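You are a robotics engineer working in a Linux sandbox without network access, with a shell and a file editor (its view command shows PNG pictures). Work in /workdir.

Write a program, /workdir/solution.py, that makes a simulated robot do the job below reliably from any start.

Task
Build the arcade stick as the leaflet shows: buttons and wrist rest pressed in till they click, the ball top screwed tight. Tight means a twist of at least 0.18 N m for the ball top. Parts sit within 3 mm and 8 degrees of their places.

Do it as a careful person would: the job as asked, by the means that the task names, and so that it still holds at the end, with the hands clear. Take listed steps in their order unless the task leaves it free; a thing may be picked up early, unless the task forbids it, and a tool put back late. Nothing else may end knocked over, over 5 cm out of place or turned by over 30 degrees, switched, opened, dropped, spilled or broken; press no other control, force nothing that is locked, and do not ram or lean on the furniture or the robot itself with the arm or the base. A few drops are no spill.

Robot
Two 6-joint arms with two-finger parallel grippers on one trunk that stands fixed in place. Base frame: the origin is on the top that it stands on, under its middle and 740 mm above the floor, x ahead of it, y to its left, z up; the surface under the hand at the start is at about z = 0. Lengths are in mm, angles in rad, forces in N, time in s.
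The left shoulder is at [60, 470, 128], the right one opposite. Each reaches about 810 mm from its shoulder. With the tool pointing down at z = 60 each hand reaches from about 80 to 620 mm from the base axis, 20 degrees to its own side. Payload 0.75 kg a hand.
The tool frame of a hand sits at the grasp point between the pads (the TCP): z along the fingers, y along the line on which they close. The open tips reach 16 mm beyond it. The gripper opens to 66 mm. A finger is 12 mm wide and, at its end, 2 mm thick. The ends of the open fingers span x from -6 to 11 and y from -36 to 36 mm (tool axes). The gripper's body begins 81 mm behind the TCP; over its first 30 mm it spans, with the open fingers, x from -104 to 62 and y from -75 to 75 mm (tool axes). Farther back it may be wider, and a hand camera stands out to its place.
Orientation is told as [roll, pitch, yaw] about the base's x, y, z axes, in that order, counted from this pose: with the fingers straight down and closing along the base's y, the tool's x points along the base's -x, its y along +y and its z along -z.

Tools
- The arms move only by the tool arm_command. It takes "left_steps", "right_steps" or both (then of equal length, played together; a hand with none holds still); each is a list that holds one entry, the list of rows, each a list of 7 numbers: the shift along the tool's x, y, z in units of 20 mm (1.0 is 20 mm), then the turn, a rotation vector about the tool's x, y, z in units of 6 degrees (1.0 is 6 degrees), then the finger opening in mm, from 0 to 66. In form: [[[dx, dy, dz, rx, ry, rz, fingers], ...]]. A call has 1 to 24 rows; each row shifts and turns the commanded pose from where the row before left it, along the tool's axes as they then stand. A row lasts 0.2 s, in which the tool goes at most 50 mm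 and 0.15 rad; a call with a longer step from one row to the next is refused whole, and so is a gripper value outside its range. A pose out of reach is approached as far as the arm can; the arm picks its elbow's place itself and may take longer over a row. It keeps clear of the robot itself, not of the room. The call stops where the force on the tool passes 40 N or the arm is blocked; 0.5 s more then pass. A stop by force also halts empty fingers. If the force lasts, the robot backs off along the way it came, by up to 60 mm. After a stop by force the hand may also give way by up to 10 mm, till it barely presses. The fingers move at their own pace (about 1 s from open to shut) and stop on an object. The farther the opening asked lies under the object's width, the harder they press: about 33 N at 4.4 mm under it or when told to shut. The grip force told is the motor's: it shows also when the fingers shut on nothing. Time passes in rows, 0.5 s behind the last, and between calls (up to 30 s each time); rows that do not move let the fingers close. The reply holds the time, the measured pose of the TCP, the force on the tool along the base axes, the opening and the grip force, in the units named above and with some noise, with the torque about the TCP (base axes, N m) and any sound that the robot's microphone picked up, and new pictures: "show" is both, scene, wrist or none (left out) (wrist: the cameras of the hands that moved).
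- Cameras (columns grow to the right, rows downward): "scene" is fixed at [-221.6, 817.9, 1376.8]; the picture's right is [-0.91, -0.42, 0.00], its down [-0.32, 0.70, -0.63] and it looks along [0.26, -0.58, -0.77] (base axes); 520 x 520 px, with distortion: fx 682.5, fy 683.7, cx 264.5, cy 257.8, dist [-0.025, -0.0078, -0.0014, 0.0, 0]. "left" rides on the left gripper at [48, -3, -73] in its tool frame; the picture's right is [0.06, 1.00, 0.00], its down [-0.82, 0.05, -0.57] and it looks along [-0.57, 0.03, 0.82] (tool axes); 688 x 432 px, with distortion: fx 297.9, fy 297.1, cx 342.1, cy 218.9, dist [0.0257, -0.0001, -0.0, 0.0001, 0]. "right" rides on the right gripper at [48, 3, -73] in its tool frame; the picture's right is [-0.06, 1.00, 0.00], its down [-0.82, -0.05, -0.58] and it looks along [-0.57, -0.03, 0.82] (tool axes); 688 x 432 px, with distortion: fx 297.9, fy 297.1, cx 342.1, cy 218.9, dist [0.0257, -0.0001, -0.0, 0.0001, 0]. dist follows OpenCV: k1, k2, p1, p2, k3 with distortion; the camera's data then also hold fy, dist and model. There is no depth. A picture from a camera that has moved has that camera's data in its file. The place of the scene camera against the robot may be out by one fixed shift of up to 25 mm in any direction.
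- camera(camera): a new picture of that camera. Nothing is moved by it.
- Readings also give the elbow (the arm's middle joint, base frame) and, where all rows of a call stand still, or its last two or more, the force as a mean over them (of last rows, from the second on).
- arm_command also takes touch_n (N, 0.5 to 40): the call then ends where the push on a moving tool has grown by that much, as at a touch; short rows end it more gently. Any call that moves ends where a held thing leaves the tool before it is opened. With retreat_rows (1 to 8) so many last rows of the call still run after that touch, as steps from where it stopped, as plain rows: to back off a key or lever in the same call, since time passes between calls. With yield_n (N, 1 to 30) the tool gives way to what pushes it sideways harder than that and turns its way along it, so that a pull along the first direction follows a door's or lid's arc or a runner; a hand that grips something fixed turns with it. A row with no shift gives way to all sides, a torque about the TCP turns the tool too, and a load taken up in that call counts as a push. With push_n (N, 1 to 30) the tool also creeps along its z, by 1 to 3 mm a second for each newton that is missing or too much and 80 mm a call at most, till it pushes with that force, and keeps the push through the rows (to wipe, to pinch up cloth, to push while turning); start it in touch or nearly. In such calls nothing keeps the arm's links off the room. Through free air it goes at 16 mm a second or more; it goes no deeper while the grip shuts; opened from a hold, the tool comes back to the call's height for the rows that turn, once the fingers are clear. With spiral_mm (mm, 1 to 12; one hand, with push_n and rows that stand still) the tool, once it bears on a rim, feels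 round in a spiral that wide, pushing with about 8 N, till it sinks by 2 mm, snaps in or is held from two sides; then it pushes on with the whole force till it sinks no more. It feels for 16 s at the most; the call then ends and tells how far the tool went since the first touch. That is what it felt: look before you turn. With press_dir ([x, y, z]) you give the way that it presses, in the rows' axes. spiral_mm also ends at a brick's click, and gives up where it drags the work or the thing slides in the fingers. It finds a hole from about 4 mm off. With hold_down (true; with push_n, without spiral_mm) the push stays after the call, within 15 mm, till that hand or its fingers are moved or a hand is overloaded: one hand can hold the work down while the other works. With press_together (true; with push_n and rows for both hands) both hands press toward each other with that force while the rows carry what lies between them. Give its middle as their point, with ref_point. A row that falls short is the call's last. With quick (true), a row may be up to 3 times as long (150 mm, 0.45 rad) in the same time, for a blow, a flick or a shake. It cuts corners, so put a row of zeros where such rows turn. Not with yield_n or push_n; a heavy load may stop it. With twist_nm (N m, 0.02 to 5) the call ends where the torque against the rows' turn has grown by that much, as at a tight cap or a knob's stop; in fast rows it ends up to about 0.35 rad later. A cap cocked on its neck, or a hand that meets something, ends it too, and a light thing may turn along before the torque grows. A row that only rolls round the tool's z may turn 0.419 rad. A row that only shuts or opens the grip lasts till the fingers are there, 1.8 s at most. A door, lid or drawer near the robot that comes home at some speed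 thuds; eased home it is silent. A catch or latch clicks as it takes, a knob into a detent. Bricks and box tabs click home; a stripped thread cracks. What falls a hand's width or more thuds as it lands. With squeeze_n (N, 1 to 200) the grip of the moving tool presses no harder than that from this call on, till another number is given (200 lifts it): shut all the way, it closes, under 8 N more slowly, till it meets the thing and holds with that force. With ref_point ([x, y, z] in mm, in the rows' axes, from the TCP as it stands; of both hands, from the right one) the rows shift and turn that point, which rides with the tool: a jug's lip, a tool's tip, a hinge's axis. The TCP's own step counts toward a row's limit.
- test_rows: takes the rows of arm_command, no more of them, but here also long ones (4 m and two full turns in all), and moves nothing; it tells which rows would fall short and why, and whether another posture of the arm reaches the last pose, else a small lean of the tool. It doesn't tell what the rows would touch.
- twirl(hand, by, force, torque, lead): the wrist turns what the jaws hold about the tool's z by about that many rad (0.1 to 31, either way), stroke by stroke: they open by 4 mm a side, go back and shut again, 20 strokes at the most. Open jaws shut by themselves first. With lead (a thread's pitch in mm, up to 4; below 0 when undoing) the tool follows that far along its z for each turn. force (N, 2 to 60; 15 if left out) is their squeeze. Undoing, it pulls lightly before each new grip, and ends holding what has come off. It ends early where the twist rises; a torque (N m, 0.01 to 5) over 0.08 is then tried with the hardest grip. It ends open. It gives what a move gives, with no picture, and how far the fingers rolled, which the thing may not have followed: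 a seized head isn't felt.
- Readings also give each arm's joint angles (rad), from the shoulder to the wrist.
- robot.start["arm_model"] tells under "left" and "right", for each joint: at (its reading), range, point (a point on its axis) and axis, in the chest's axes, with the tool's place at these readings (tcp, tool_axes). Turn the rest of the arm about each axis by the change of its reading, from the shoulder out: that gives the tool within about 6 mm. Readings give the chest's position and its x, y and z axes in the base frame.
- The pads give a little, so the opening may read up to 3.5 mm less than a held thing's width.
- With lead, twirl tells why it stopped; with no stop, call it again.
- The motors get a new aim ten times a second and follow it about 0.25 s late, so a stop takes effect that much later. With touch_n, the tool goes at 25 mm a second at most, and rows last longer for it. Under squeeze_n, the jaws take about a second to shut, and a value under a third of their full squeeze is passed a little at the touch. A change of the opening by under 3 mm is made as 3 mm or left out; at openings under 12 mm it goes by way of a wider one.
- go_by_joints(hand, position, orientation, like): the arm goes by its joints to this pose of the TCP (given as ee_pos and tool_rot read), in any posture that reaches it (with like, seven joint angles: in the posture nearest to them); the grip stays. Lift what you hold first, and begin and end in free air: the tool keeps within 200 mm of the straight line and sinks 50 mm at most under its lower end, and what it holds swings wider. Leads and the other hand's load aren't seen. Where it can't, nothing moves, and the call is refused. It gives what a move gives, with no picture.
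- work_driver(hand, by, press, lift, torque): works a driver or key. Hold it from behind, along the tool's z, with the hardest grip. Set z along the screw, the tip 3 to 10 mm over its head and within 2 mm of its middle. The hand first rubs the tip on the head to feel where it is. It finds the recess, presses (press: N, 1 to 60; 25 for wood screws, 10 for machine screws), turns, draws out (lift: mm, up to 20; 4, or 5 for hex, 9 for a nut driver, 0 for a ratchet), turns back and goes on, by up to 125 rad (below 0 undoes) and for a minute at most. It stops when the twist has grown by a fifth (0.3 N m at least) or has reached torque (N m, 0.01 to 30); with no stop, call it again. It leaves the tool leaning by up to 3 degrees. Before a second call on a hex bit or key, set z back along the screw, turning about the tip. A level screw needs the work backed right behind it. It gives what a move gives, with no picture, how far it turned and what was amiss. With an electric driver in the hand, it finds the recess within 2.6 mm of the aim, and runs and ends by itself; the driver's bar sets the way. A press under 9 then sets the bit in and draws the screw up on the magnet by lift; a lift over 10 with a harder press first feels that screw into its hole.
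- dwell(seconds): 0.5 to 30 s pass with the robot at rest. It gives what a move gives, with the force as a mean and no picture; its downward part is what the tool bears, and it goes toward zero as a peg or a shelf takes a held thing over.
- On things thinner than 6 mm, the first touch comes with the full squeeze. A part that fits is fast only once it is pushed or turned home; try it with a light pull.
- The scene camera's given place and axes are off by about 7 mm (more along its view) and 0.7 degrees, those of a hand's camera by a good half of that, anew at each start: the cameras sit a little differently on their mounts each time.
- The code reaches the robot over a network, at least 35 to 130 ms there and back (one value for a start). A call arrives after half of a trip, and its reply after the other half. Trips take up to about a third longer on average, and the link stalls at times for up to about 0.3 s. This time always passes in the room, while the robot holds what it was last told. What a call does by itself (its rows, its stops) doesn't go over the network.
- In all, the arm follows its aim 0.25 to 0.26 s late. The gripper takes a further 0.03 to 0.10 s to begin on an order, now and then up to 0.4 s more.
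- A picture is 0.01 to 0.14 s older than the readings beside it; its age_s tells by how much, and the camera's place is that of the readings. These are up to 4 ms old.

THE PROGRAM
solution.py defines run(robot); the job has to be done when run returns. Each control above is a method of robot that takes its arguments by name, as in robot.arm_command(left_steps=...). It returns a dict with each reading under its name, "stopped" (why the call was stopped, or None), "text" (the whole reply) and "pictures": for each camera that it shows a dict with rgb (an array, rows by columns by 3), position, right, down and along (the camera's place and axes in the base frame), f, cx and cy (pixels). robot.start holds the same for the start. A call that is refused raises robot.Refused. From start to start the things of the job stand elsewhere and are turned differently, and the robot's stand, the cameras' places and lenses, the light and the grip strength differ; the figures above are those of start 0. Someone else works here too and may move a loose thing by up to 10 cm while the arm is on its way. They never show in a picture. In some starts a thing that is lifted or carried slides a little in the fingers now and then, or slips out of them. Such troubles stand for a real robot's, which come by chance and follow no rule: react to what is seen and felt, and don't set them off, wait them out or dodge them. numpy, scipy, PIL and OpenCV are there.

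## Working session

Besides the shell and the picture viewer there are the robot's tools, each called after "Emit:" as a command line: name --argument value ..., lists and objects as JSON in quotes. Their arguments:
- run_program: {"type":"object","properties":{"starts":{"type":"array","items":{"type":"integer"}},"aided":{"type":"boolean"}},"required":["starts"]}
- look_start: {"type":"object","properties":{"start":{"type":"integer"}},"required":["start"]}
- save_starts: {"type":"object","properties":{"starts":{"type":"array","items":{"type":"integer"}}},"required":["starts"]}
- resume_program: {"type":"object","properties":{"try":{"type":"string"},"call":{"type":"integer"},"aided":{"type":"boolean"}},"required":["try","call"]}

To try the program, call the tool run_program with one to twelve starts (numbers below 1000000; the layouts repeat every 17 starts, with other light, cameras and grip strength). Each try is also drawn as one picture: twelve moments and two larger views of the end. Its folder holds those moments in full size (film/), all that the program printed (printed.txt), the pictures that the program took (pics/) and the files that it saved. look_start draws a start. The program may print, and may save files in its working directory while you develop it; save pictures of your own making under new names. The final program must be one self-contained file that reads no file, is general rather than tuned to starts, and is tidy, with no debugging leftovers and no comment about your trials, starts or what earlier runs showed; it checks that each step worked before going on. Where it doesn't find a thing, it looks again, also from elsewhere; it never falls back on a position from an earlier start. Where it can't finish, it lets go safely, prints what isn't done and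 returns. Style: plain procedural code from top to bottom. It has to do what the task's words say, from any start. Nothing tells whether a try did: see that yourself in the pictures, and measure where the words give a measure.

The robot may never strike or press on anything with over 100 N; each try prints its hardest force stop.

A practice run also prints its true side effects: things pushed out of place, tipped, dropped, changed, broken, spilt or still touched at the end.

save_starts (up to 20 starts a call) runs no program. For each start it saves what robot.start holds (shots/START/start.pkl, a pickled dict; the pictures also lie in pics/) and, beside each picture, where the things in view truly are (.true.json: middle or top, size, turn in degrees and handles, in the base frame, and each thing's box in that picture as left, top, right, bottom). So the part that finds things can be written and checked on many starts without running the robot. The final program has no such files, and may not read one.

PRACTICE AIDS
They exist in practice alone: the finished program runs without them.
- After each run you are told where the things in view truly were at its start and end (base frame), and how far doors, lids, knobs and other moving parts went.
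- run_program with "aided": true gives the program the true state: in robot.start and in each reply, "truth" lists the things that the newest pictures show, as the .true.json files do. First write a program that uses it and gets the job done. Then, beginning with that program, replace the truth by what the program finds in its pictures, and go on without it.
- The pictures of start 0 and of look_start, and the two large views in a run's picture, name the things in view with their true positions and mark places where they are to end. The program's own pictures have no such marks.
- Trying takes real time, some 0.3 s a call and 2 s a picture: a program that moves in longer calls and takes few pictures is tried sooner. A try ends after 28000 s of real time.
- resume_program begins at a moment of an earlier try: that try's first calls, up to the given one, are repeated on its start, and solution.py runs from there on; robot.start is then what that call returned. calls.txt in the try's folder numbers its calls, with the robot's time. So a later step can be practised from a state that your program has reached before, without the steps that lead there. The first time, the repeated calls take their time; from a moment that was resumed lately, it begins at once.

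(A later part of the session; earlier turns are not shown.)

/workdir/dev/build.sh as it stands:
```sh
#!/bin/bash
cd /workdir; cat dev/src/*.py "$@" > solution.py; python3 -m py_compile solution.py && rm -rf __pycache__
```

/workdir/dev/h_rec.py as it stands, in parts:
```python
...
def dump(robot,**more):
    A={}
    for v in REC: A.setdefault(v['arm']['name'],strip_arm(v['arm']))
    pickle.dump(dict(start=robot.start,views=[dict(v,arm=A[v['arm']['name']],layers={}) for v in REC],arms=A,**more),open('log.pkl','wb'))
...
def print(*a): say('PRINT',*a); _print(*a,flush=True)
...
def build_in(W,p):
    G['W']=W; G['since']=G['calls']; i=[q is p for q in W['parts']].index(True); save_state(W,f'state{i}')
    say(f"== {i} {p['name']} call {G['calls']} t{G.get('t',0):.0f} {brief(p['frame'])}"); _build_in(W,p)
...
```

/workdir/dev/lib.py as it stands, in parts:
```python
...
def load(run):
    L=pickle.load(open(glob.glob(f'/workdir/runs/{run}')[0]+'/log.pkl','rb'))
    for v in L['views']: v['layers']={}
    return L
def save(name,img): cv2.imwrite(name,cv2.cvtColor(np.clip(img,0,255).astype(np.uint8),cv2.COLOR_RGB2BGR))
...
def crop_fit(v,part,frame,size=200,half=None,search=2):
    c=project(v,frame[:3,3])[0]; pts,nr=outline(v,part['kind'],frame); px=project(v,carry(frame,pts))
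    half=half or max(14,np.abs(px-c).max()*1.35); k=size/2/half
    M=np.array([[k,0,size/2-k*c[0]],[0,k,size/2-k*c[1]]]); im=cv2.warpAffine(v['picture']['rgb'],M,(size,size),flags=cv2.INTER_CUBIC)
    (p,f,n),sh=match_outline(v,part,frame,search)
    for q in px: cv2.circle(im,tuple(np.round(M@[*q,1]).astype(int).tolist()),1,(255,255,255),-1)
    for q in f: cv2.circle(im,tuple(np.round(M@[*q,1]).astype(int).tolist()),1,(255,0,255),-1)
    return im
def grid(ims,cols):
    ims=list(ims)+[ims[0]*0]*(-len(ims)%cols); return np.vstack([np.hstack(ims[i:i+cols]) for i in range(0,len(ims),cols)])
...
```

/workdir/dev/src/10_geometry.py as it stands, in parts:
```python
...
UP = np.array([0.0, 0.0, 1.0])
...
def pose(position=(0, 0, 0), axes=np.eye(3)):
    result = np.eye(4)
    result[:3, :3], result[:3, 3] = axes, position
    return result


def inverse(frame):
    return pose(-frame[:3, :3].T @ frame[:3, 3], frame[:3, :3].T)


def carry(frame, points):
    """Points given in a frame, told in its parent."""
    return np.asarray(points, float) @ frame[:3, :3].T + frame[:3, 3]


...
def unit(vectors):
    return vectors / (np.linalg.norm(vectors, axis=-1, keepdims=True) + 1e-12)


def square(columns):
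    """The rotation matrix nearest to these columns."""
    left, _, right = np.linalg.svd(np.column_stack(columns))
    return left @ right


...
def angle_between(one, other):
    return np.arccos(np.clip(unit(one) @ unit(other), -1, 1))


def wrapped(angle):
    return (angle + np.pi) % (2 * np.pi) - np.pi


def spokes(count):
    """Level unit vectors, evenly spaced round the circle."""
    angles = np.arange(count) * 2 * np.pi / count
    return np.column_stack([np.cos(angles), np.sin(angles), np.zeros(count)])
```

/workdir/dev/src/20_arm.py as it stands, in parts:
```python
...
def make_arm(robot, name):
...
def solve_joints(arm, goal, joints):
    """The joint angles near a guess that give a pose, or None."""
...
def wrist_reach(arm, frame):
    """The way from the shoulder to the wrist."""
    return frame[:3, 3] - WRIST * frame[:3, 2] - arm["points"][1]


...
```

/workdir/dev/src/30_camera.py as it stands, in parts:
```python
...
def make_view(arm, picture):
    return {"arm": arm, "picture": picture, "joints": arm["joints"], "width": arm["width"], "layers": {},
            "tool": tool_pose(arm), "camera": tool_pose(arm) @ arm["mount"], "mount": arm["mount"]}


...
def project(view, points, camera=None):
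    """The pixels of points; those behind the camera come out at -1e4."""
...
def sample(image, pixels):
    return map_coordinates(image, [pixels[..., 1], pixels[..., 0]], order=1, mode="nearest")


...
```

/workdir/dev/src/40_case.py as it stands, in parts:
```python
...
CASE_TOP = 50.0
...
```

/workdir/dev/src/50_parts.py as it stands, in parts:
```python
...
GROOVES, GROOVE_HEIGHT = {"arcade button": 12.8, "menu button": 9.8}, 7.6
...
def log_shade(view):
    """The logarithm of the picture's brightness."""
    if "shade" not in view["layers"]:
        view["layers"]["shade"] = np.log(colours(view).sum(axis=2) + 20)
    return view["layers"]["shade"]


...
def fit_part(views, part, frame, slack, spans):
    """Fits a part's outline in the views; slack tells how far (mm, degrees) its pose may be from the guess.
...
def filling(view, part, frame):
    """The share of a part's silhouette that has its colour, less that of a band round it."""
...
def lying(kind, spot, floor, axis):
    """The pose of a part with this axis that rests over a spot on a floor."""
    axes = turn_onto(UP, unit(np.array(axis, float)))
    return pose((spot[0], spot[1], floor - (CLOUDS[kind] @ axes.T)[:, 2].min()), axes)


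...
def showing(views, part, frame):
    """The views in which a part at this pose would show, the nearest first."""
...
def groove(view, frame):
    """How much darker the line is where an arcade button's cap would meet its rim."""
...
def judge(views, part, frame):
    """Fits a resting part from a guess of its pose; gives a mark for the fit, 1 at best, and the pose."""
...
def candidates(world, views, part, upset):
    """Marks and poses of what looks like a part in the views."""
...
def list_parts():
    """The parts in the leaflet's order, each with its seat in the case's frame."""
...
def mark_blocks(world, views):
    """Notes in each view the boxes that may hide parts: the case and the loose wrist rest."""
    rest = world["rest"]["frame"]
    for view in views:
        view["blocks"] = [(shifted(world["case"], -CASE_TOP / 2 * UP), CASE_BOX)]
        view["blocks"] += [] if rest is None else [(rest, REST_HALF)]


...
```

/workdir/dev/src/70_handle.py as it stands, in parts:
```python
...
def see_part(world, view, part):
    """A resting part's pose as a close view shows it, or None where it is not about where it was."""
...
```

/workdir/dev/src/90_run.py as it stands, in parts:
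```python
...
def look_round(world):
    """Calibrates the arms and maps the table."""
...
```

View /workdir/runs/052_start207/film.png

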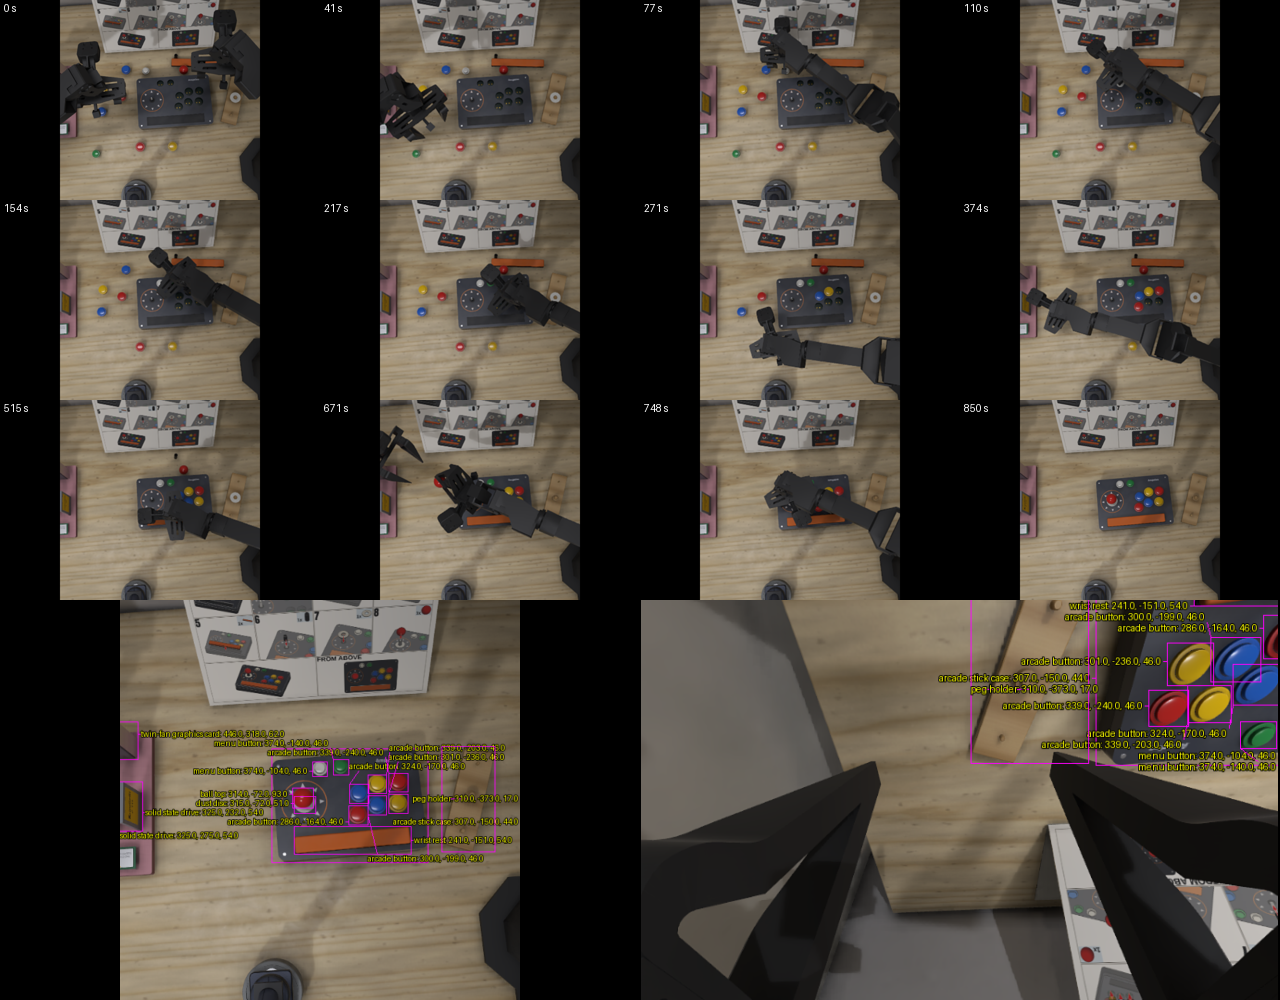

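View /workdir/runs/052_start206/film.png

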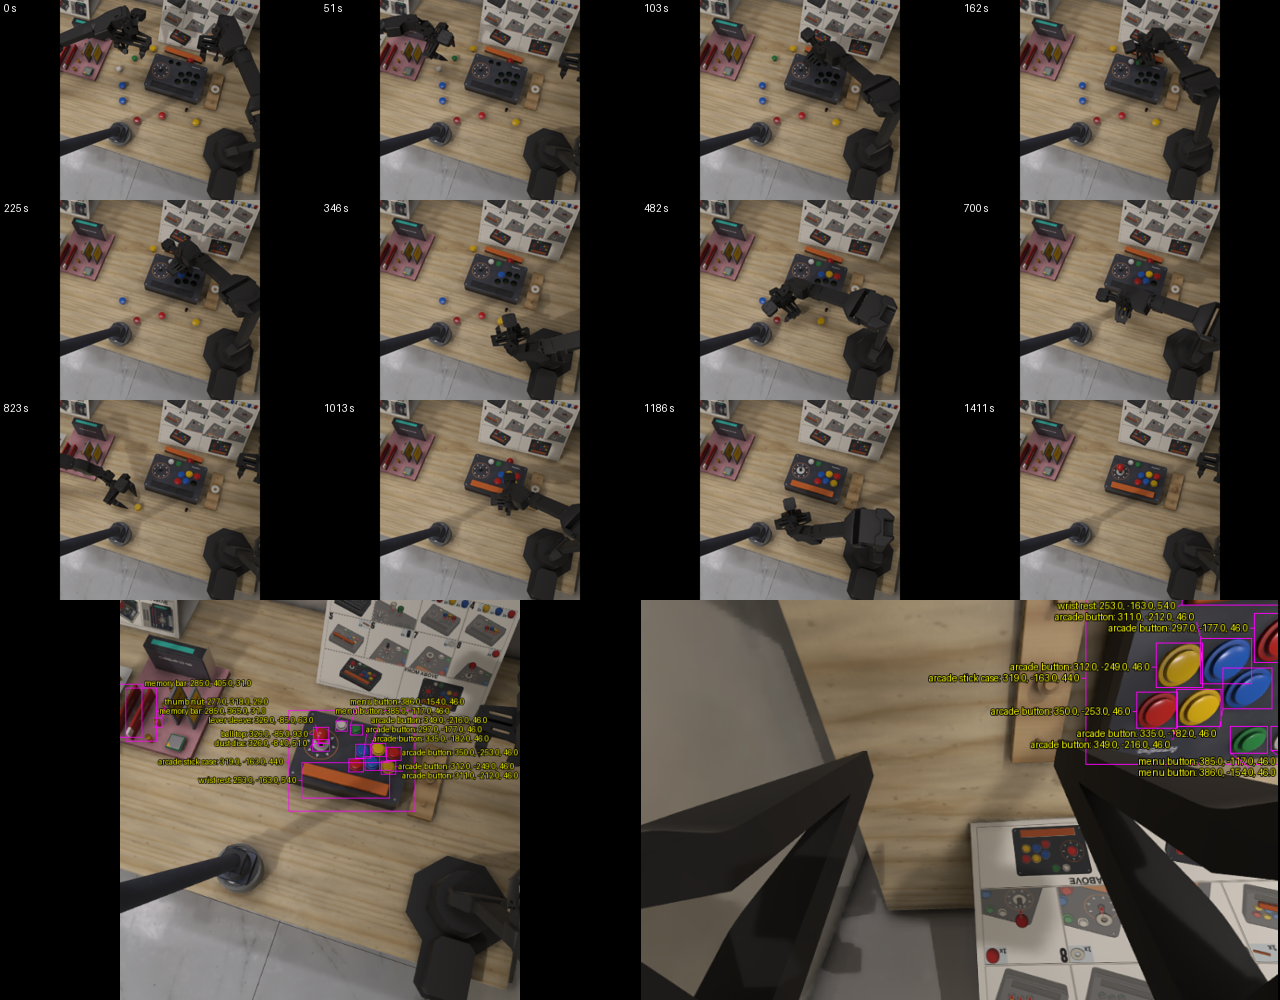

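```bash
cd /workdir; ls runs/052_start207/pics | tail -30; ls runs/052_start207/film; ls runs/052_start206/pics | wc -l; cat dev/mont.py
```

```text
518_right.json
518_right.png
527_right.json
527_right.png
529_left.json
529_left.png
531_left.json
531_left.png
535_left.json
535_left.png
538_right.json
538_right.png
555_right.json
555_right.png
559_right.json
559_right.png
566_right.json
566_right.png
572_right.json
572_right.png
584_right.json
584_right.png
592_right.json
592_right.png
604_right.json
604_right.png
613_right.json
613_right.png
622_right.json
622_right.png
00_0s.png
01_41s.png
02_77s.png
03_110s.png
04_154s.png
05_217s.png
06_271s.png
07_374s.png
08_515s.png
09_671s.png
10_748s.png
11_850s.png
264
import sys
from PIL import Image
# usage: mont.py out cols scale rot files...
out,cols,scale,rot=sys.argv[1],int(sys.argv[2]),float(sys.argv[3]),int(sys.argv[4])
ims=[Image.open(f).convert('RGB').rotate(rot) for f in sys.argv[5:]]
ims=[i.resize((int(i.width*scale),int(i.height*scale)),Image.LANCZOS) for i in ims]
w=max(i.width for i in ims);h=max(i.height for i in ims)
m=Image.new('RGB',(w*cols,h*((len(ims)+cols-1)//cols)))
for k,i in enumerate(ims): m.paste(i,(w*(k%cols),h*(k//cols)))
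m.save(out)
```

```bash
cd /workdir; P=runs/052_start207/pics; ls $P/*.png | sed 's/.*\///' | tr '\n' ' '; echo; ls runs/052_start206/pics/*.png | sed 's/.*\///' | tr '\n' ' '; python3 dev/mont.py pics/a.png 3 0.6 0 $(ls $P/*.png | head -n -15 | tail -6)
```

```text
000_left.png 000_right.png 000_scene.png 006_right.png 008_right.png 010_right.png 013_right.png 015_right.png 017_right.png 020_right.png 022_right.png 025_right.png 029_left.png 031_left.png 033_left.png 036_left.png 039_left.png 041_left.png 043_left.png 048_right.png 052_right.png 064_right.png 083_right.png 100_right.png 112_right.png 131_right.png 144_right.png 154_right.png 173_right.png 186_right.png 196_right.png 211_right.png 221_right.png 232_right.png 246_right.png 260_right.png 275_right.png 290_right.png 303_right.png 315_right.png 331_right.png 341_right.png 349_right.png 353_right.png 357_right.png 359_right.png 361_right.png 370_right.png 382_right.png 393_right.png 405_right.png 427_right.png 443_right.png 451_right.png 477_right.png 479_right.png 481_right.png 492_right.png 515_right.png 518_right.png 527_right.png 529_left.png 531_left.png 535_left.png 538_right.png 555_right.png 559_right.png 566_right.png 572_right.png 584_right.png 592_right.png 604_right.png 613_right.png 622_right.png 
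000_left.png 000_right.png 000_scene.png 006_right.png 008_right.png 010_right.png 013_right.png 015_right.png 017_right.png 020_right.png 023_right.png 025_right.png 030_left.png 032_left.png 034_left.png 037_left.png 040_left.png 042_left.png 044_left.png 049_right.png 052_right.png 054_right.png 066_right.png 087_right.png 102_right.png 114_right.png 128_right.png 140_right.png 151_right.png 166_right.png 177_right.png 187_right.png 189_right.png 192_right.png 194_right.png 196_right.png 207_right.png 220_right.png 226_right.png 237_right.png 245_right.png 256_left.png 258_left.png 260_left.png 262_left.png 266_right.png 268_right.png 270_right.png 272_right.png 274_right.png 276_right.png 289_right.png 307_right.png 317_right.png 326_right.png 343_right.png 354_right.png 365_right.png 382_right.png 394_right.png 404_right.png 420_right.png 431_right.png 439_right.png 445_right.png 457_left.png 459_left.png 462_right.png 464_right.png 466_right.png 478_right.png 479_right.png 490_right.png 499_right.png 500_right.png 513_left.png 515_left.png 517_left.png 519_left.png 522_right.png 524_right.png 526_right.png 528_right.png 531_right.png 534_right.png 543_right.png 549_right.png 561_left.png 563_left.png 566_right.png 568_right.png 573_left.png 582_left.png 594_right.png 596_right.png 605_right.png 618_right.png 628_right.png 640_right.png 650_right.png 662_right.png 683_right.png 697_right.png 707_right.png 734_right.png 736_right.png 748_right.png 770_right.png 773_right.png 785_right.png 787_left.png 789_left.png 792_left.png 794_right.png 805_right.png 807_right.png 813_right.png 825_right.png 833_right.png 835_left.png 837_left.png 840_left.png 843_right.png 861_right.png 864_right.png 871_right.png 880_right.png 887_right.png 898_right.png 906_right.png 917_right.png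 924_right.png 
```

View /workdir/pics/a.png

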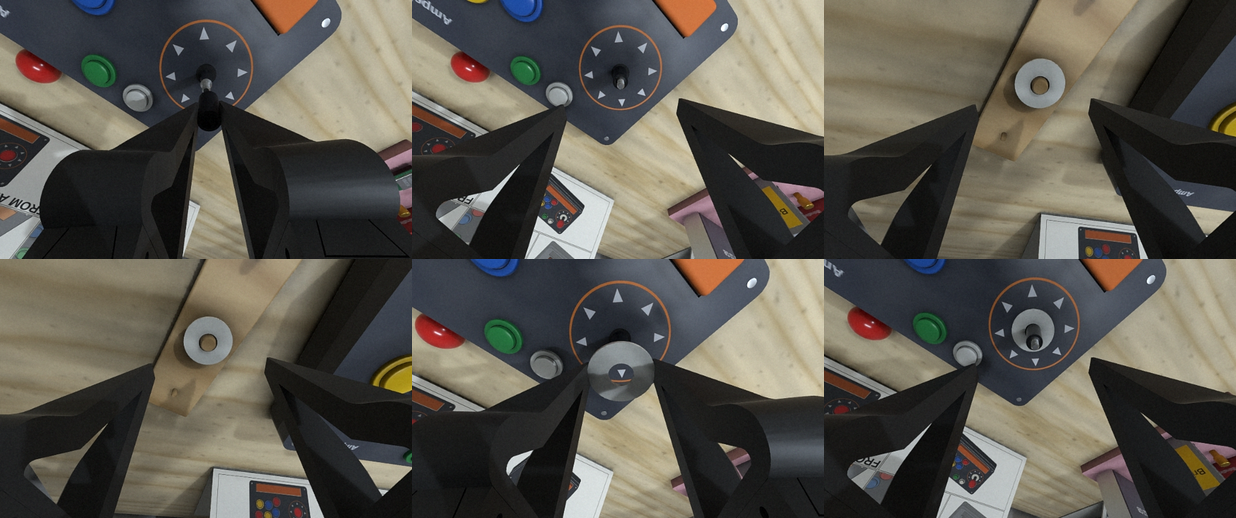

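```bash
cd /workdir; P=runs/052_start206/pics; python3 dev/mont.py pics/a.png 4 0.5 0 $(for n in 187 189 192 194 196 207 220 226 237 245 276 289; do ls $P/${n}_*.png; done); python3 dev/mont.py pics/b.png 4 0.5 0 $(for n in 431 439 445 457 462 464 466 478 479 490 499 500 534 543 549 561 566 568 573 582 594 596 605 618; do ls $P/${n}_*.png; done)
```

```text
(no output)
```

View /workdir/pics/a.png

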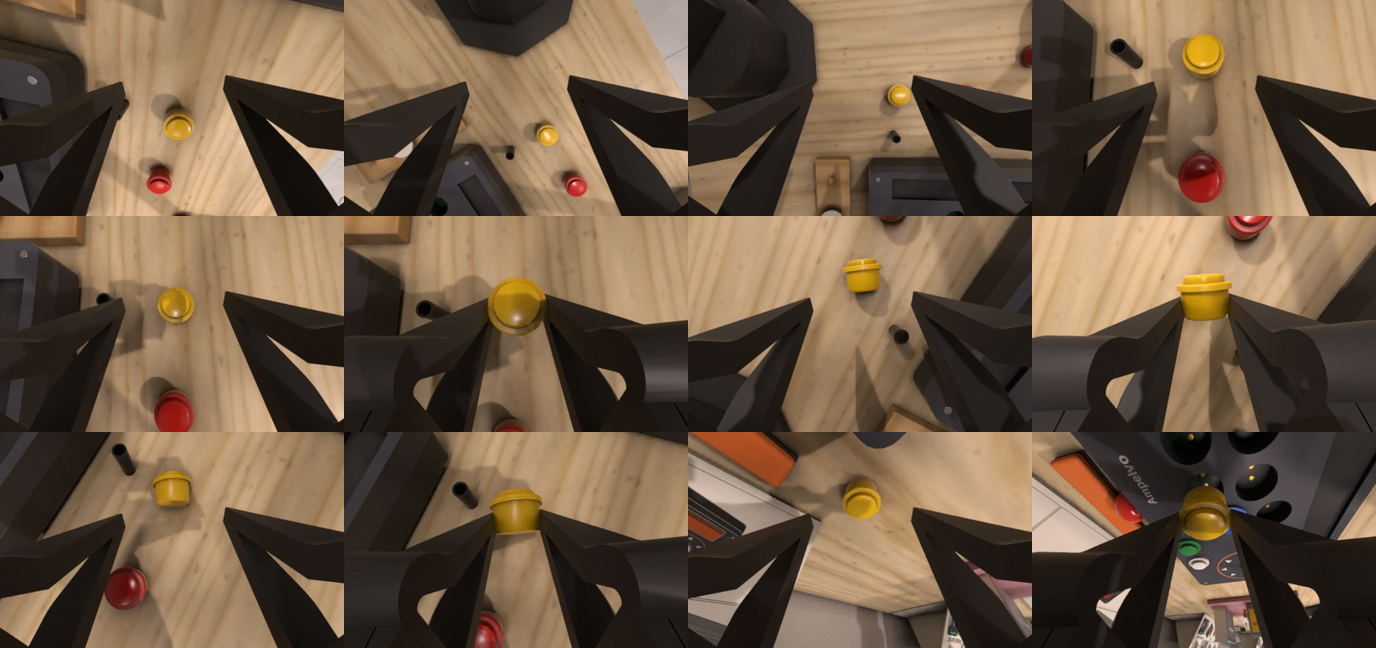

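View /workdir/pics/b.png

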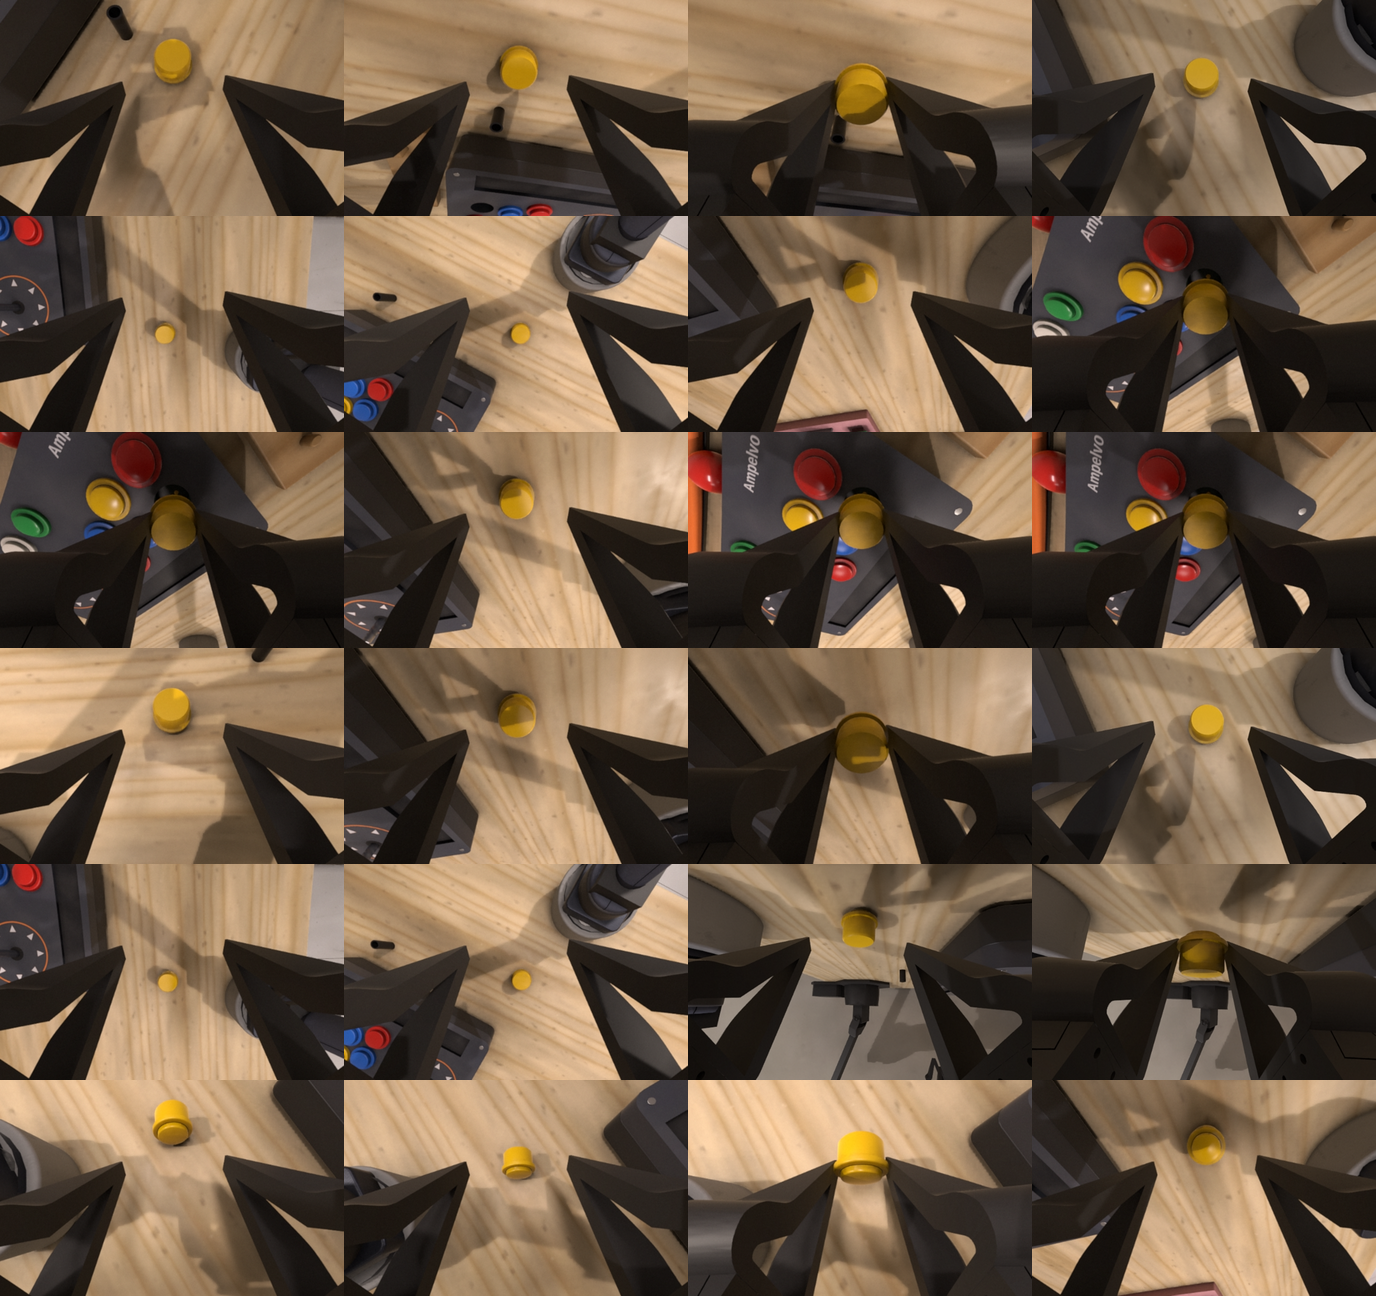

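```bash
cd /workdir; cat > dev/h_x.py <<'P'
def experiment(robot):
    parts = list_parts()
    W = {"right": make_arm(robot, "right"), "left": make_arm(robot, "left"), "case lost": False, "parts": parts,
             "rest": next(part for part in parts if part["kind"] == "wrist rest")}
    look_round(W)
    for part in parts[:8]:
        build_in(W,part); part["built"], part["frame"] = True, None
P
dev/build.sh dev/h_rec.py dev/h_x.py
```

```text
(no output)
```

Emit:
run_program --starts '[206]' --aided true

```text
start 206: the program ran to its end; ended at 485 s after 334 calls; force stops 0; side effects: none; picture: runs/053_start206/film.png
truly, at the start (base frame, mm): arcade stick case middle [324.0, -161.0, 44.0], turned -91.0 degrees; lever sleeve middle [193.0, -248.0, 13.0], turned 47.0 degrees; dust disc middle [324.0, -351.0, 28.0], turned -91.0 degrees; arcade button middle [222.0, 73.0, 12.0], turned -41.0 degrees; arcade button middle [148.0, -303.0, 12.0], turned 96.0 degrees; arcade button middle [81.0, -49.0, 12.0], turned -127.0 degrees; arcade button middle [134.0, -150.0, 12.0], turned -141.0 degrees; arcade button middle [150.0, 45.0, 12.0], turned -86.0 degrees; arcade button middle [458.0, -5.0, 12.0], turned 169.0 degrees; menu button middle [300.0, 119.0, 12.0], turned 104.0 degrees; menu button middle [379.0, 67.0, 12.0], turned -59.0 degrees; wrist rest middle [473.0, -162.0, 8.0], turned -95.0 degrees; ball top middle [439.0, -202.0, 17.0], turned -34.0 degrees; peg holder middle [324.0, -351.0, 17.0], turned -91.0 degrees; solid state drive middle [325.0, 232.0, 54.0], turned -90.0 degrees; leaflet middle [613.0, -222.0, 133.0], turned -89.0 degrees
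truly, at the end (base frame, mm): arcade stick case middle [324.0, -161.0, 44.0], turned -91.0 degrees; lever sleeve middle [193.0, -248.0, 13.0], turned 47.0 degrees; dust disc middle [324.0, -351.0, 28.0], turned -91.0 degrees; arcade button middle [339.0, -182.0, 46.0], turned -63.0 degrees; arcade button middle [352.0, -216.0, 46.0], turned 124.0 degrees; arcade button middle [351.0, -253.0, 46.0], turned 20.0 degrees; arcade button middle [301.0, -175.0, 46.0], turned 177.0 degrees; arcade button middle [314.0, -210.0, 46.0], turned -106.0 degrees; arcade button middle [314.0, -247.0, 46.0], turned -116.0 degrees; menu button middle [392.0, -118.0, 46.0], turned 94.0 degrees; menu button middle [391.0, -155.0, 46.0], turned -1.0 degrees; wrist rest middle [473.0, -162.0, 8.0], turned -95.0 degrees; ball top middle [439.0, -202.0, 17.0], turned -34.0 degrees; peg holder middle [324.0, -351.0, 17.0], turned -91.0 degrees; memory bar middle [285.0, 405.0, 31.0], turned -90.0 degrees; memory bar middle [285.0, 365.0, 31.0], turned -90.0 degrees
```

```bash
cd /workdir; grep -n "== 3" -A60 runs/053_start206/trace.txt | cut -c1-150; grep "^==" runs/053_start206/trace.txt
```

```text
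46:== 3 yellow arcade button call 155 t238 [ 146.8 -304.3   11.6]z[0.0, 0.0, 1.0]
47- 155/v27 plan_grasp right [ 0.  9. 60.] 53.00
48- 157/v28 look_closely [ 146.2 -303.7   12.7]z[0.0, 0.0, 1.0]
49- 162/v28 pick True w31.4 [ 2.7  0.  16. ]z[0.15, 0.0, -0.99]
50- 166/v29 measure_hold [ 2.2 -0.1 15.9]z[0.17, 0.0, -0.99]
51- 166/v29 see_case [0.  0.4 0.3] [ 0.3 -0.   0. ]
52- 179/v29 lower True [-0.1  0.1 10.   0.   0.1  0. ] F[-0.1  0.8  1. ]
53- 181/v29 install True
54- 183/v30 see_case [0.1 0.1 0.1] [0.3 0.1 0. ]
55- 183/v30 is_seated True
56-   ! 189 arm_command heard: snap
57- 190/v30 press True
58- 190/v30 make_fast True
59-== 4 red arcade button call 190 t285 [ 83.7 -50.1  11.6]z[0.0, 0.0, 1.0]
60- 190/v30 plan_grasp right [  0.  26. -30.] 53.00
61- 192/v31 look_closely [ 82.9 -49.3  13.5]z[0.0, 0.0, 1.0]
62- 198/v31 pick True w31.4 [ 0.3  0.  15.1]z[0.44, 0.01, -0.9]
63- 202/v32 measure_hold [ 1.1 -0.  14.1]z[0.44, 0.01, -0.9]
64- 202/v32 see_case [-0.6  0.8 -0.1] [0.1 0.  0.1]
65- 215/v32 lower True [ 0.7  0.1 10.5  0.1  0.1 -0.1] F[-0.2 -0.2  2.4]
66- 217/v32 install True
67- 219/v33 see_case [-0.3  0.9  0.7] [ 0.4 -0.   0. ]
68- 219/v33 is_seated True
69-   ! 227 arm_command heard: snap
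70- 228/v33 press True
71- 228/v33 make_fast True
72-== 5 red arcade button call 228 t341 [ 135.4 -151.4   12. ]z[0.0, 0.0, 1.0]
73- 228/v33 plan_grasp right [ 0.  0. 75.] 52.95
74- 230/v34 look_closely [ 135.  -150.4   13.2]z[0.0, 0.0, 1.0]
75- 235/v34 pick True w31.4 [ 1.4  0.  14.5]z[0.0, 0.0, -1.0]
76- 239/v35 measure_hold [ 1.7  0.  14. ]z[-0.01, 0.0, -1.0]
77- 239/v35 see_case [0.1 0.6 0.2] [0.2 0.1 0.1]
78- 250/v35 lower True [-0.5 -0.6  9.7 -0.2  0.2  0. ] F[0.7 0.4 0.1]
79- 252/v35 install True
80- 254/v36 see_case [0.3 0.5 0.3] [0.2 0.  0. ]
81- 254/v36 is_seated True
82-   ! 261 arm_command heard: snap
83- 262/v36 press True
84- 262/v36 make_fast True
85-== 6 blue arcade button call 262 t387 [152.9  42.6  12.3]z[0.0, 0.0, 1.0]
86- 262/v36 plan_grasp right [ 0.  0. 90.] 53.00
87- 264/v37 look_closely [152.8  43.5  13.4]z[0.0, 0.0, 1.0]
88- 272/v37 pick True w31.6 [ 2.2  0.  16.1]z[0.0, 0.0, -1.0]
89- 276/v38 measure_hold [ 2.1 -0.  15.3]z[0.01, 0.0, -1.0]
90- 276/v38 see_case [ 0.2  0.6 -0. ] [0.2 0.1 0.1]
91- 284/v38 lower True [ 0.7  0.  12.5 -0.  -0.   0.1] F[0.8 1.1 1.3]
92- 286/v38 install True
93- 288/v39 see_case [0.  0.7 0.4] [0.2 0.1 0. ]
94- 288/v39 is_seated True
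95-   ! 294 arm_command heard: snap
96- 295/v39 press True
97- 295/v39 make_fast True
98-== 7 yellow arcade button call 295 t434 [459.4 -13.8  12.5]z[0.0, 0.0, 1.0]
99- 295/v39 plan_grasp right [  0. -17.  45.] 52.95
100- 299/v40 look_closely [460.1 -11.1  12.7]z[0.0, 0.0, 1.0]
101- 305/v40 pick True w31.4 [ 3.6  0.  13.9]z[-0.29, -0.0, -0.96]
102- 309/v41 measure_hold [ 3.1  0.  14.2]z[-0.28, -0.0, -0.96]
103- 309/v41 see_case [0.1 0.7 0.4] [ 0.1 -0.  -0. ]
104- 322/v41 lower True [ 0.4 -0.1 10.4 -0.   0.   0. ] F[0.3 0.1 2.1]
105- 324/v41 install True
106- 326/v42 see_case [-0.1  0.8  0.2] [ 0.1  0.  -0.1]
== 0 white menu button call 39 t68 [303.  115.5  13.5]z[0.0, 0.0, 1.0]
== 1 green menu button call 78 t133 [380.9  61.9  12.5]z[0.0, 0.0, 1.0]
== 2 blue arcade button call 115 t182 [224.9  69.4  12.1]z[0.0, 0.0, 1.0]
== 3 yellow arcade button call 155 t238 [ 146.8 -304.3   11.6]z[0.0, 0.0, 1.0]
== 4 red arcade button call 190 t285 [ 83.7 -50.1  11.6]z[0.0, 0.0, 1.0]
== 5 red arcade button call 228 t341 [ 135.4 -151.4   12. ]z[0.0, 0.0, 1.0]
== 6 blue arcade button call 262 t387 [152.9  42.6  12.3]z[0.0, 0.0, 1.0]
== 7 yellow arcade button call 295 t434 [459.4 -13.8  12.5]z[0.0, 0.0, 1.0]
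```

```bash
cd /workdir; P=runs/052_start206/pics; python3 dev/mont.py pics/a.png 2 1 0 $(for n in 177 187 189 192; do ls $P/${n}_*.png; done); head -3 runs/052_start206/calls.txt; sed -n 155,190p runs/052_start206/calls.txt; cat $P/177_right.json; cat $P/187_right.json
```

```text
1 0.8 s go_by_joints
2 1.6 s go_by_joints
3 4.4 s arm_command
155 241.9 s arm_command
156 244.1 s arm_command
157 246.8 s arm_command
158 246.9 s camera
159 249.2 s arm_command
160 249.3 s camera
161 251.8 s arm_command
162 251.9 s camera
163 256.4 s arm_command
164 256.6 s camera
165 257.9 s arm_command
166 258.0 s camera
167 259.5 s arm_command
168 261.9 s arm_command
169 263.1 s arm_command
170 264.1 s arm_command
171 265.1 s arm_command
172 266.2 s arm_command
173 267.2 s arm_command
174 268.8 s arm_command
175 270.9 s arm_command
176 271.0 s camera
177 278.0 s arm_command
178 280.0 s arm_command
179 281.2 s arm_command
180 282.2 s arm_command
181 283.6 s arm_command
182 285.1 s arm_command
183 287.3 s arm_command
184 289.7 s arm_command
185 292.5 s arm_command
186 295.1 s arm_command
187 295.3 s camera
188 296.3 s arm_command
189 298.8 s arm_command
190 300.0 s arm_command
{"position": [129.4, -321.0, 148.2], "right": [-0.8076, 0.5895, 0.012], "down": [0.5264, 0.7116, 0.4652], "along": [0.2657, 0.382, -0.8851], "f": 297.9, "cx": 342.1, "cy": 218.9, "fy": 297.1, "dist": [0.0257, -0.0001, -0.0, 0.0001, 0], "model": "radial", "age_s": 0.102}{"position": [145.4, -326.2, 149.4], "right": [-0.9888, -0.1486, -0.0088], "down": [-0.1351, 0.8713, 0.4718], "along": [-0.0625, 0.4677, -0.8817], "f": 297.9, "cx": 342.1, "cy": 218.9, "fy": 297.1, "dist": [0.0257, -0.0001, -0.0, 0.0001, 0], "model": "radial", "age_s": 0.111}
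```

View /workdir/pics/a.png

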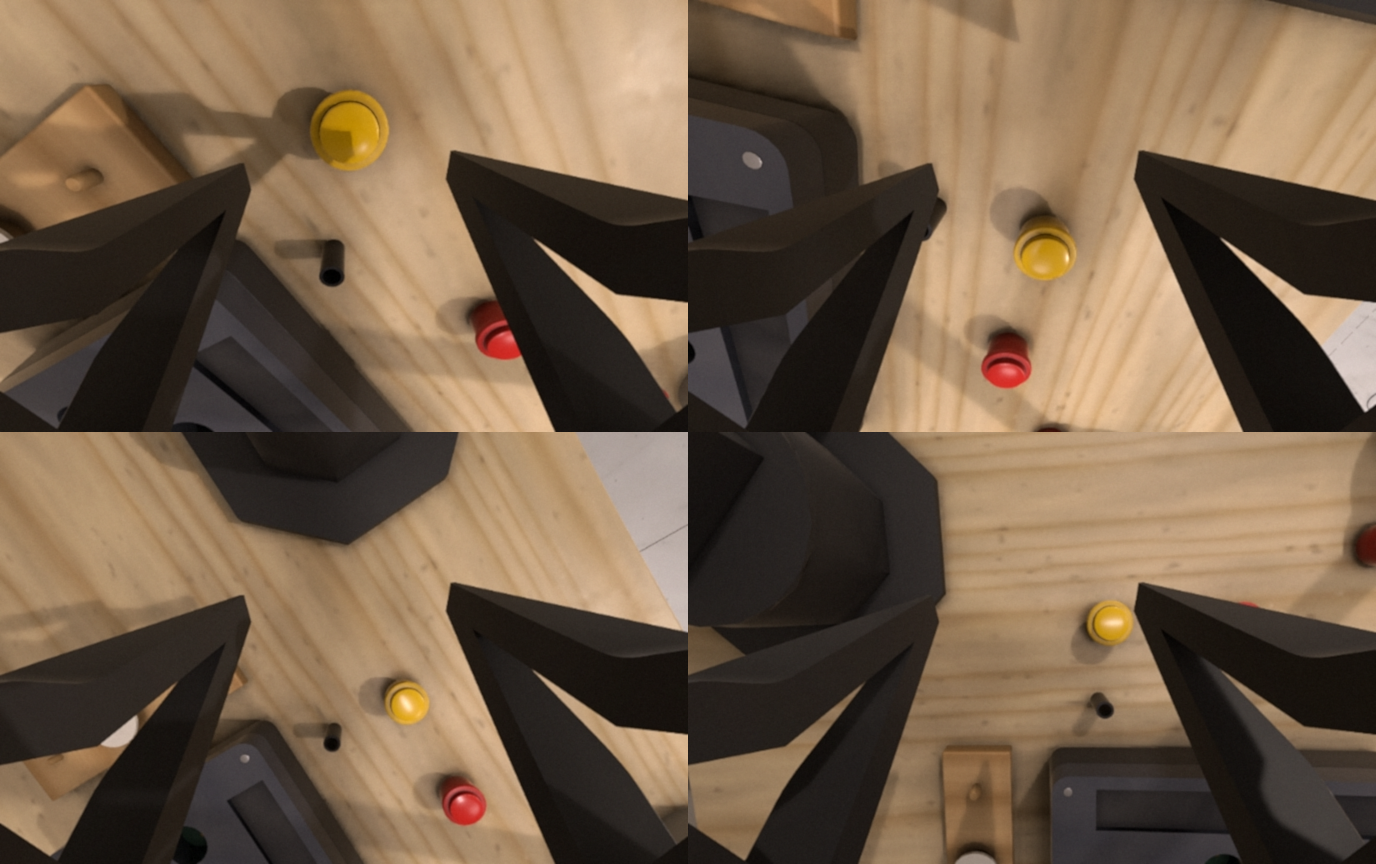

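```bash
cd /workdir; cat >> dev/lib.py <<'P'
def pic_view(W,path):
    """a view from a saved picture of a plain run, with the calibration of a recorded run of the same start"""
    arm=W['left' if 'left' in os.path.basename(path) else 'right']; d=json.load(open(path[:-4]+'.json'))
    d['rgb']=cv2.cvtColor(cv2.imread(path),cv2.COLOR_BGR2RGB)
    read=pose(d['position'],square([d['right'],d['down'],d['along']]))@inverse(arm['given_mount'])
    reach=wrist_reach(arm,read); side=arm['axes'][0][2]; h=np.arctan2(reach[1],reach[0]); yaw=np.arctan2(-read[0,1],read[1,1])
    arm['joints']=solve_joints(arm,read,[side*h,0.2,1.5,0,1.4,side*wrapped(h-yaw)]); arm['width']=66.
    return make_view(arm,d)
P
cat > dev/t30.py <<'P'
exec(open('/workdir/dev/lib.py').read())
np.set_printoptions(precision=2)
W,c=pickle.load(open('runs/053_start206/state3.pkl','rb'))
V={n:pic_view(W,glob.glob(f'runs/052_start206/pics/{n}_*.png')[0]) for n in(177,187,189,192,194,196,431,439,462,464,466,534,566,568)}
p=W['parts'][3]
print(see_part(W,V[177],p)[:3,3])
for ns in((189,192),(462,464),(566,568)):
    vs=[V[n] for n in ns]; mark_blocks(W,vs)
    for upset in(False,True):
        C=candidates(W,vs,{'kind':p['kind'],'colour':p['colour']},upset)
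        for m,f in sorted(C,key=lambda e:-e[0])[:5]: print(ns,upset,round(m,2),f[:3,3],f[:3,2])
P
python3 dev/t30.py
```

```text
[ 146.43 -303.86   12.9 ]
(189, 192) False 0.23 [ 127.9  -237.75   12.23] [0. 0. 1.]
(189, 192) True 0.55 [ 129.11 -241.72   12.2 ] [ 0.  0. -1.]
(189, 192) True 0.44 [ 127.9  -242.79   15.15] [-0.99  0.11  0.12]
(189, 192) True 0.42 [ 130.12 -242.13   15.66] [ 0.64 -0.76  0.12]
(189, 192) True 0.38 [ 130.29 -241.1    15.64] [0.53 0.84 0.12]
(189, 192) True 0.38 [ 128.34 -242.52   15.77] [-0.74 -0.67  0.12]
(462, 464) False 0.65 [147.23 -37.64  11.91] [0. 0. 1.]
(462, 464) True 0.77 [147.57 -36.19  11.63] [ 0.  0. -1.]
(462, 464) True 0.65 [147.23 -37.64  11.91] [0. 0. 1.]
(462, 464) True 0.45 [144.09 -35.59  15.99] [-0.32 -0.94  0.12]
(462, 464) True 0.43 [145.6  -38.66  15.94] [ 0.56 -0.82  0.12]
(462, 464) True 0.43 [144.49 -37.24  15.95] [ 0.13 -0.98  0.12]
(566, 568) False 0.59 [143.48 -35.23  11.77] [0. 0. 1.]
(566, 568) True 0.7 [143.64 -33.91  11.7 ] [ 0.  0. -1.]
(566, 568) True 0.59 [143.48 -35.23  11.77] [0. 0. 1.]
(566, 568) True 0.45 [140.01 -33.24  16.02] [-0.3  -0.95  0.12]
(566, 568) True 0.42 [140.38 -34.75  16.02] [ 0.08 -0.99  0.12]
(566, 568) True 0.42 [141.52 -36.31  16.05] [ 0.55 -0.82  0.12]
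```

```bash
cd /workdir; cat >> dev/t30.py <<'P'
ims=[]
for ns,f in(((189,192),lying(p['kind'],(128,-240),0,UP)),((189,192),lying(p['kind'],(129,-241.7),0,-UP)),((462,464),lying(p['kind'],(147.2,-37.6),0,UP)),((462,464),lying(p['kind'],(147.5,-36.2),0,-UP))):
    vs=[V[n] for n in ns]; m,f=judge(vs,p,f); print(m,f[:3,3],[round(groove(v,f),3) for v in vs],[round(filling(v,p,f),2) for v in vs])
    for v in vs:
        own,((fit,shown),)=fit_part([v],p,f,(2,2,0,0,0,0),(3,2)); print('   ',fit,shown,own[:3,3],filling(v,p,own))
        ims.append(crop_fit(v,p,own,300))
save('pics/a.png',grid(ims,4))
P
python3 dev/t30.py | tail -12
```

```text
0.846568123910796 [ 129.28 -243.58   13.24] [np.float32(0.178), np.float32(0.112)] [np.float64(0.83), np.float64(0.84)]
    48 48 [ 129.1  -243.54   13.24] 0.8125
    47 48 [ 129.43 -243.72   13.24] 0.8402777777777778
0.5553129803020498 [ 129.25 -241.9    12.27] [np.float32(0.117), np.float32(0.125)] [np.float64(0.81), np.float64(0.84)]
    27 48 [ 129.11 -241.7    12.27] 0.8125
    34 46 [ 129.47 -242.04   12.27] 0.8333333333333334
0.6470588235294117 [147.23 -37.65  11.92] [np.float32(0.0), np.float32(0.0)] [np.float64(1.0), np.float64(1.0)]
    35 48 [147.33 -37.63  11.92] 1.0
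    31 48 [147.23 -37.83  11.92] 1.0
0.7745098039215685 [147.57 -36.19  11.63] [np.float32(0.0), np.float32(0.0)] [np.float64(1.0), np.float64(1.0)]
    40 48 [147.49 -36.15  11.63] 1.0
    39 48 [147.84 -36.5   11.63] 1.0
```

View /workdir/pics/a.png

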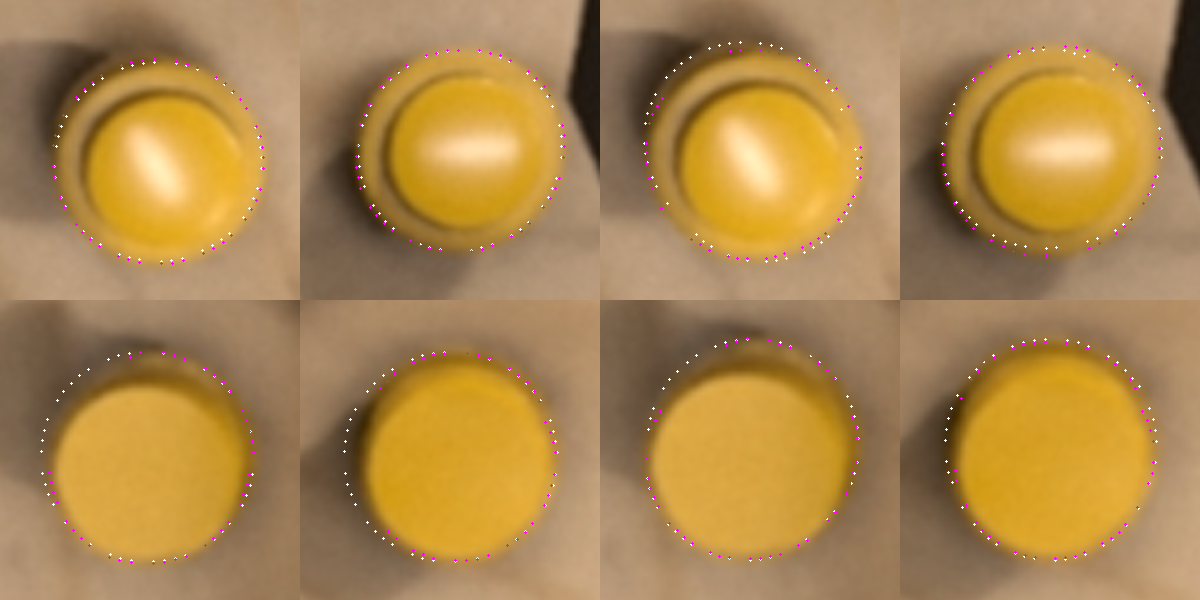

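```bash
cd /workdir; cat > dev/t31.py <<'P'
exec(open('/workdir/dev/lib.py').read())
# collect crops/poses of loose buttons with truth tilt
out=[]
for run in sys.argv[2:]:
    L=load(run)
    for v in L['views']:
        if not v.get('truth'): continue
        case=v.get('case',L['case'])
        for t in v['truth']:
            if 'button' not in t['name'] or 20<t['tilt']<160 or not(t['centre'][2]<14 or 58<t['centre'][2]<64): continue
            kind='menu button' if 'menu' in t['name'] else 'arcade button'
            ax=UP if t['tilt']<90 else -UP
            x0,y0,x1,y1=t['box'] if 'box' in t else (0,0,0,0)
            f=lying(kind,t['centre'],0 if t['centre'][2]<20 else CASE_TOP,ax)
            ct=[c for c in v['truth'] if 'case' in c['name']]
            if ct and 'case' in v: f[:2,3]+=case[:2,3]-ct[0]['centre'][:2]
            d=np.linalg.norm(v['camera'][:3,3]-f[:3,3])
            if d>420: continue
            v['blocks']=()
            best=(0,)
            for col in (('white','green') if 'menu' in kind else ('red','blue','yellow')):
                p={'kind':kind,'colour':col}
                if not showing([v],p,f) or filling(v,p,f)<0.15: continue
                g=fit_part([v],p,f,(10,10,0,0,0,0),(14,10))[0]
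                m,g=JUDGE([v],p,g) if 0 else (0,fit_part([v],p,g,(10,10,1.5,0,0,0),(7,4,2.5))[0])
                own,((fit,shown),)=fit_part([v],p,g,(2,2,0,0,0,0),(3,2)); m=fit/(shown+3)*max(filling(v,p,own),0)**.5
                if m>best[0]: best=(m,col,own)
            if best[0]<0.5: continue
            m,col,g=best
            up=pose(g[:3,3]); eye=v['camera'][:3,3]-g[:3,3]
            ways=spokes(36)
            pts=ways[:,None]*np.arange(3,18.1,0.5)[:,None]+GROOVE_HEIGHT*UP
            sh=sample(log_shade(v),project(v,carry(up,pts)).reshape(36,-1,2))
            out.append(dict(run=run,n=v['n'],by=v['by'],kind=kind,col=col,inv=t['tilt']>90,d=d,ang=np.degrees(angle_between(eye,UP)),near=ways@unit(eye*(1,1,0)),sh=sh,m=m))
        v['layers']={}
pickle.dump(out,open(sys.argv[1],'wb')); print(len(out))
P
nproc; (python3 dev/t31.py /tmp/g1.pkl 048_start171 046_start169 046_start170 047_start172 045_start154 040_start138 053_start206 & python3 dev/t31.py /tmp/g2.pkl 048_start173 046_start174 046_start183 047_start175 045_start159 040_start139 041_start144 & python3 dev/t31.py /tmp/g3.pkl 048_start180 047_start178 047_start179 051_start184 045_start167 040_start141 041_start147 ; wait)
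```

```text
2
502
635
564
```

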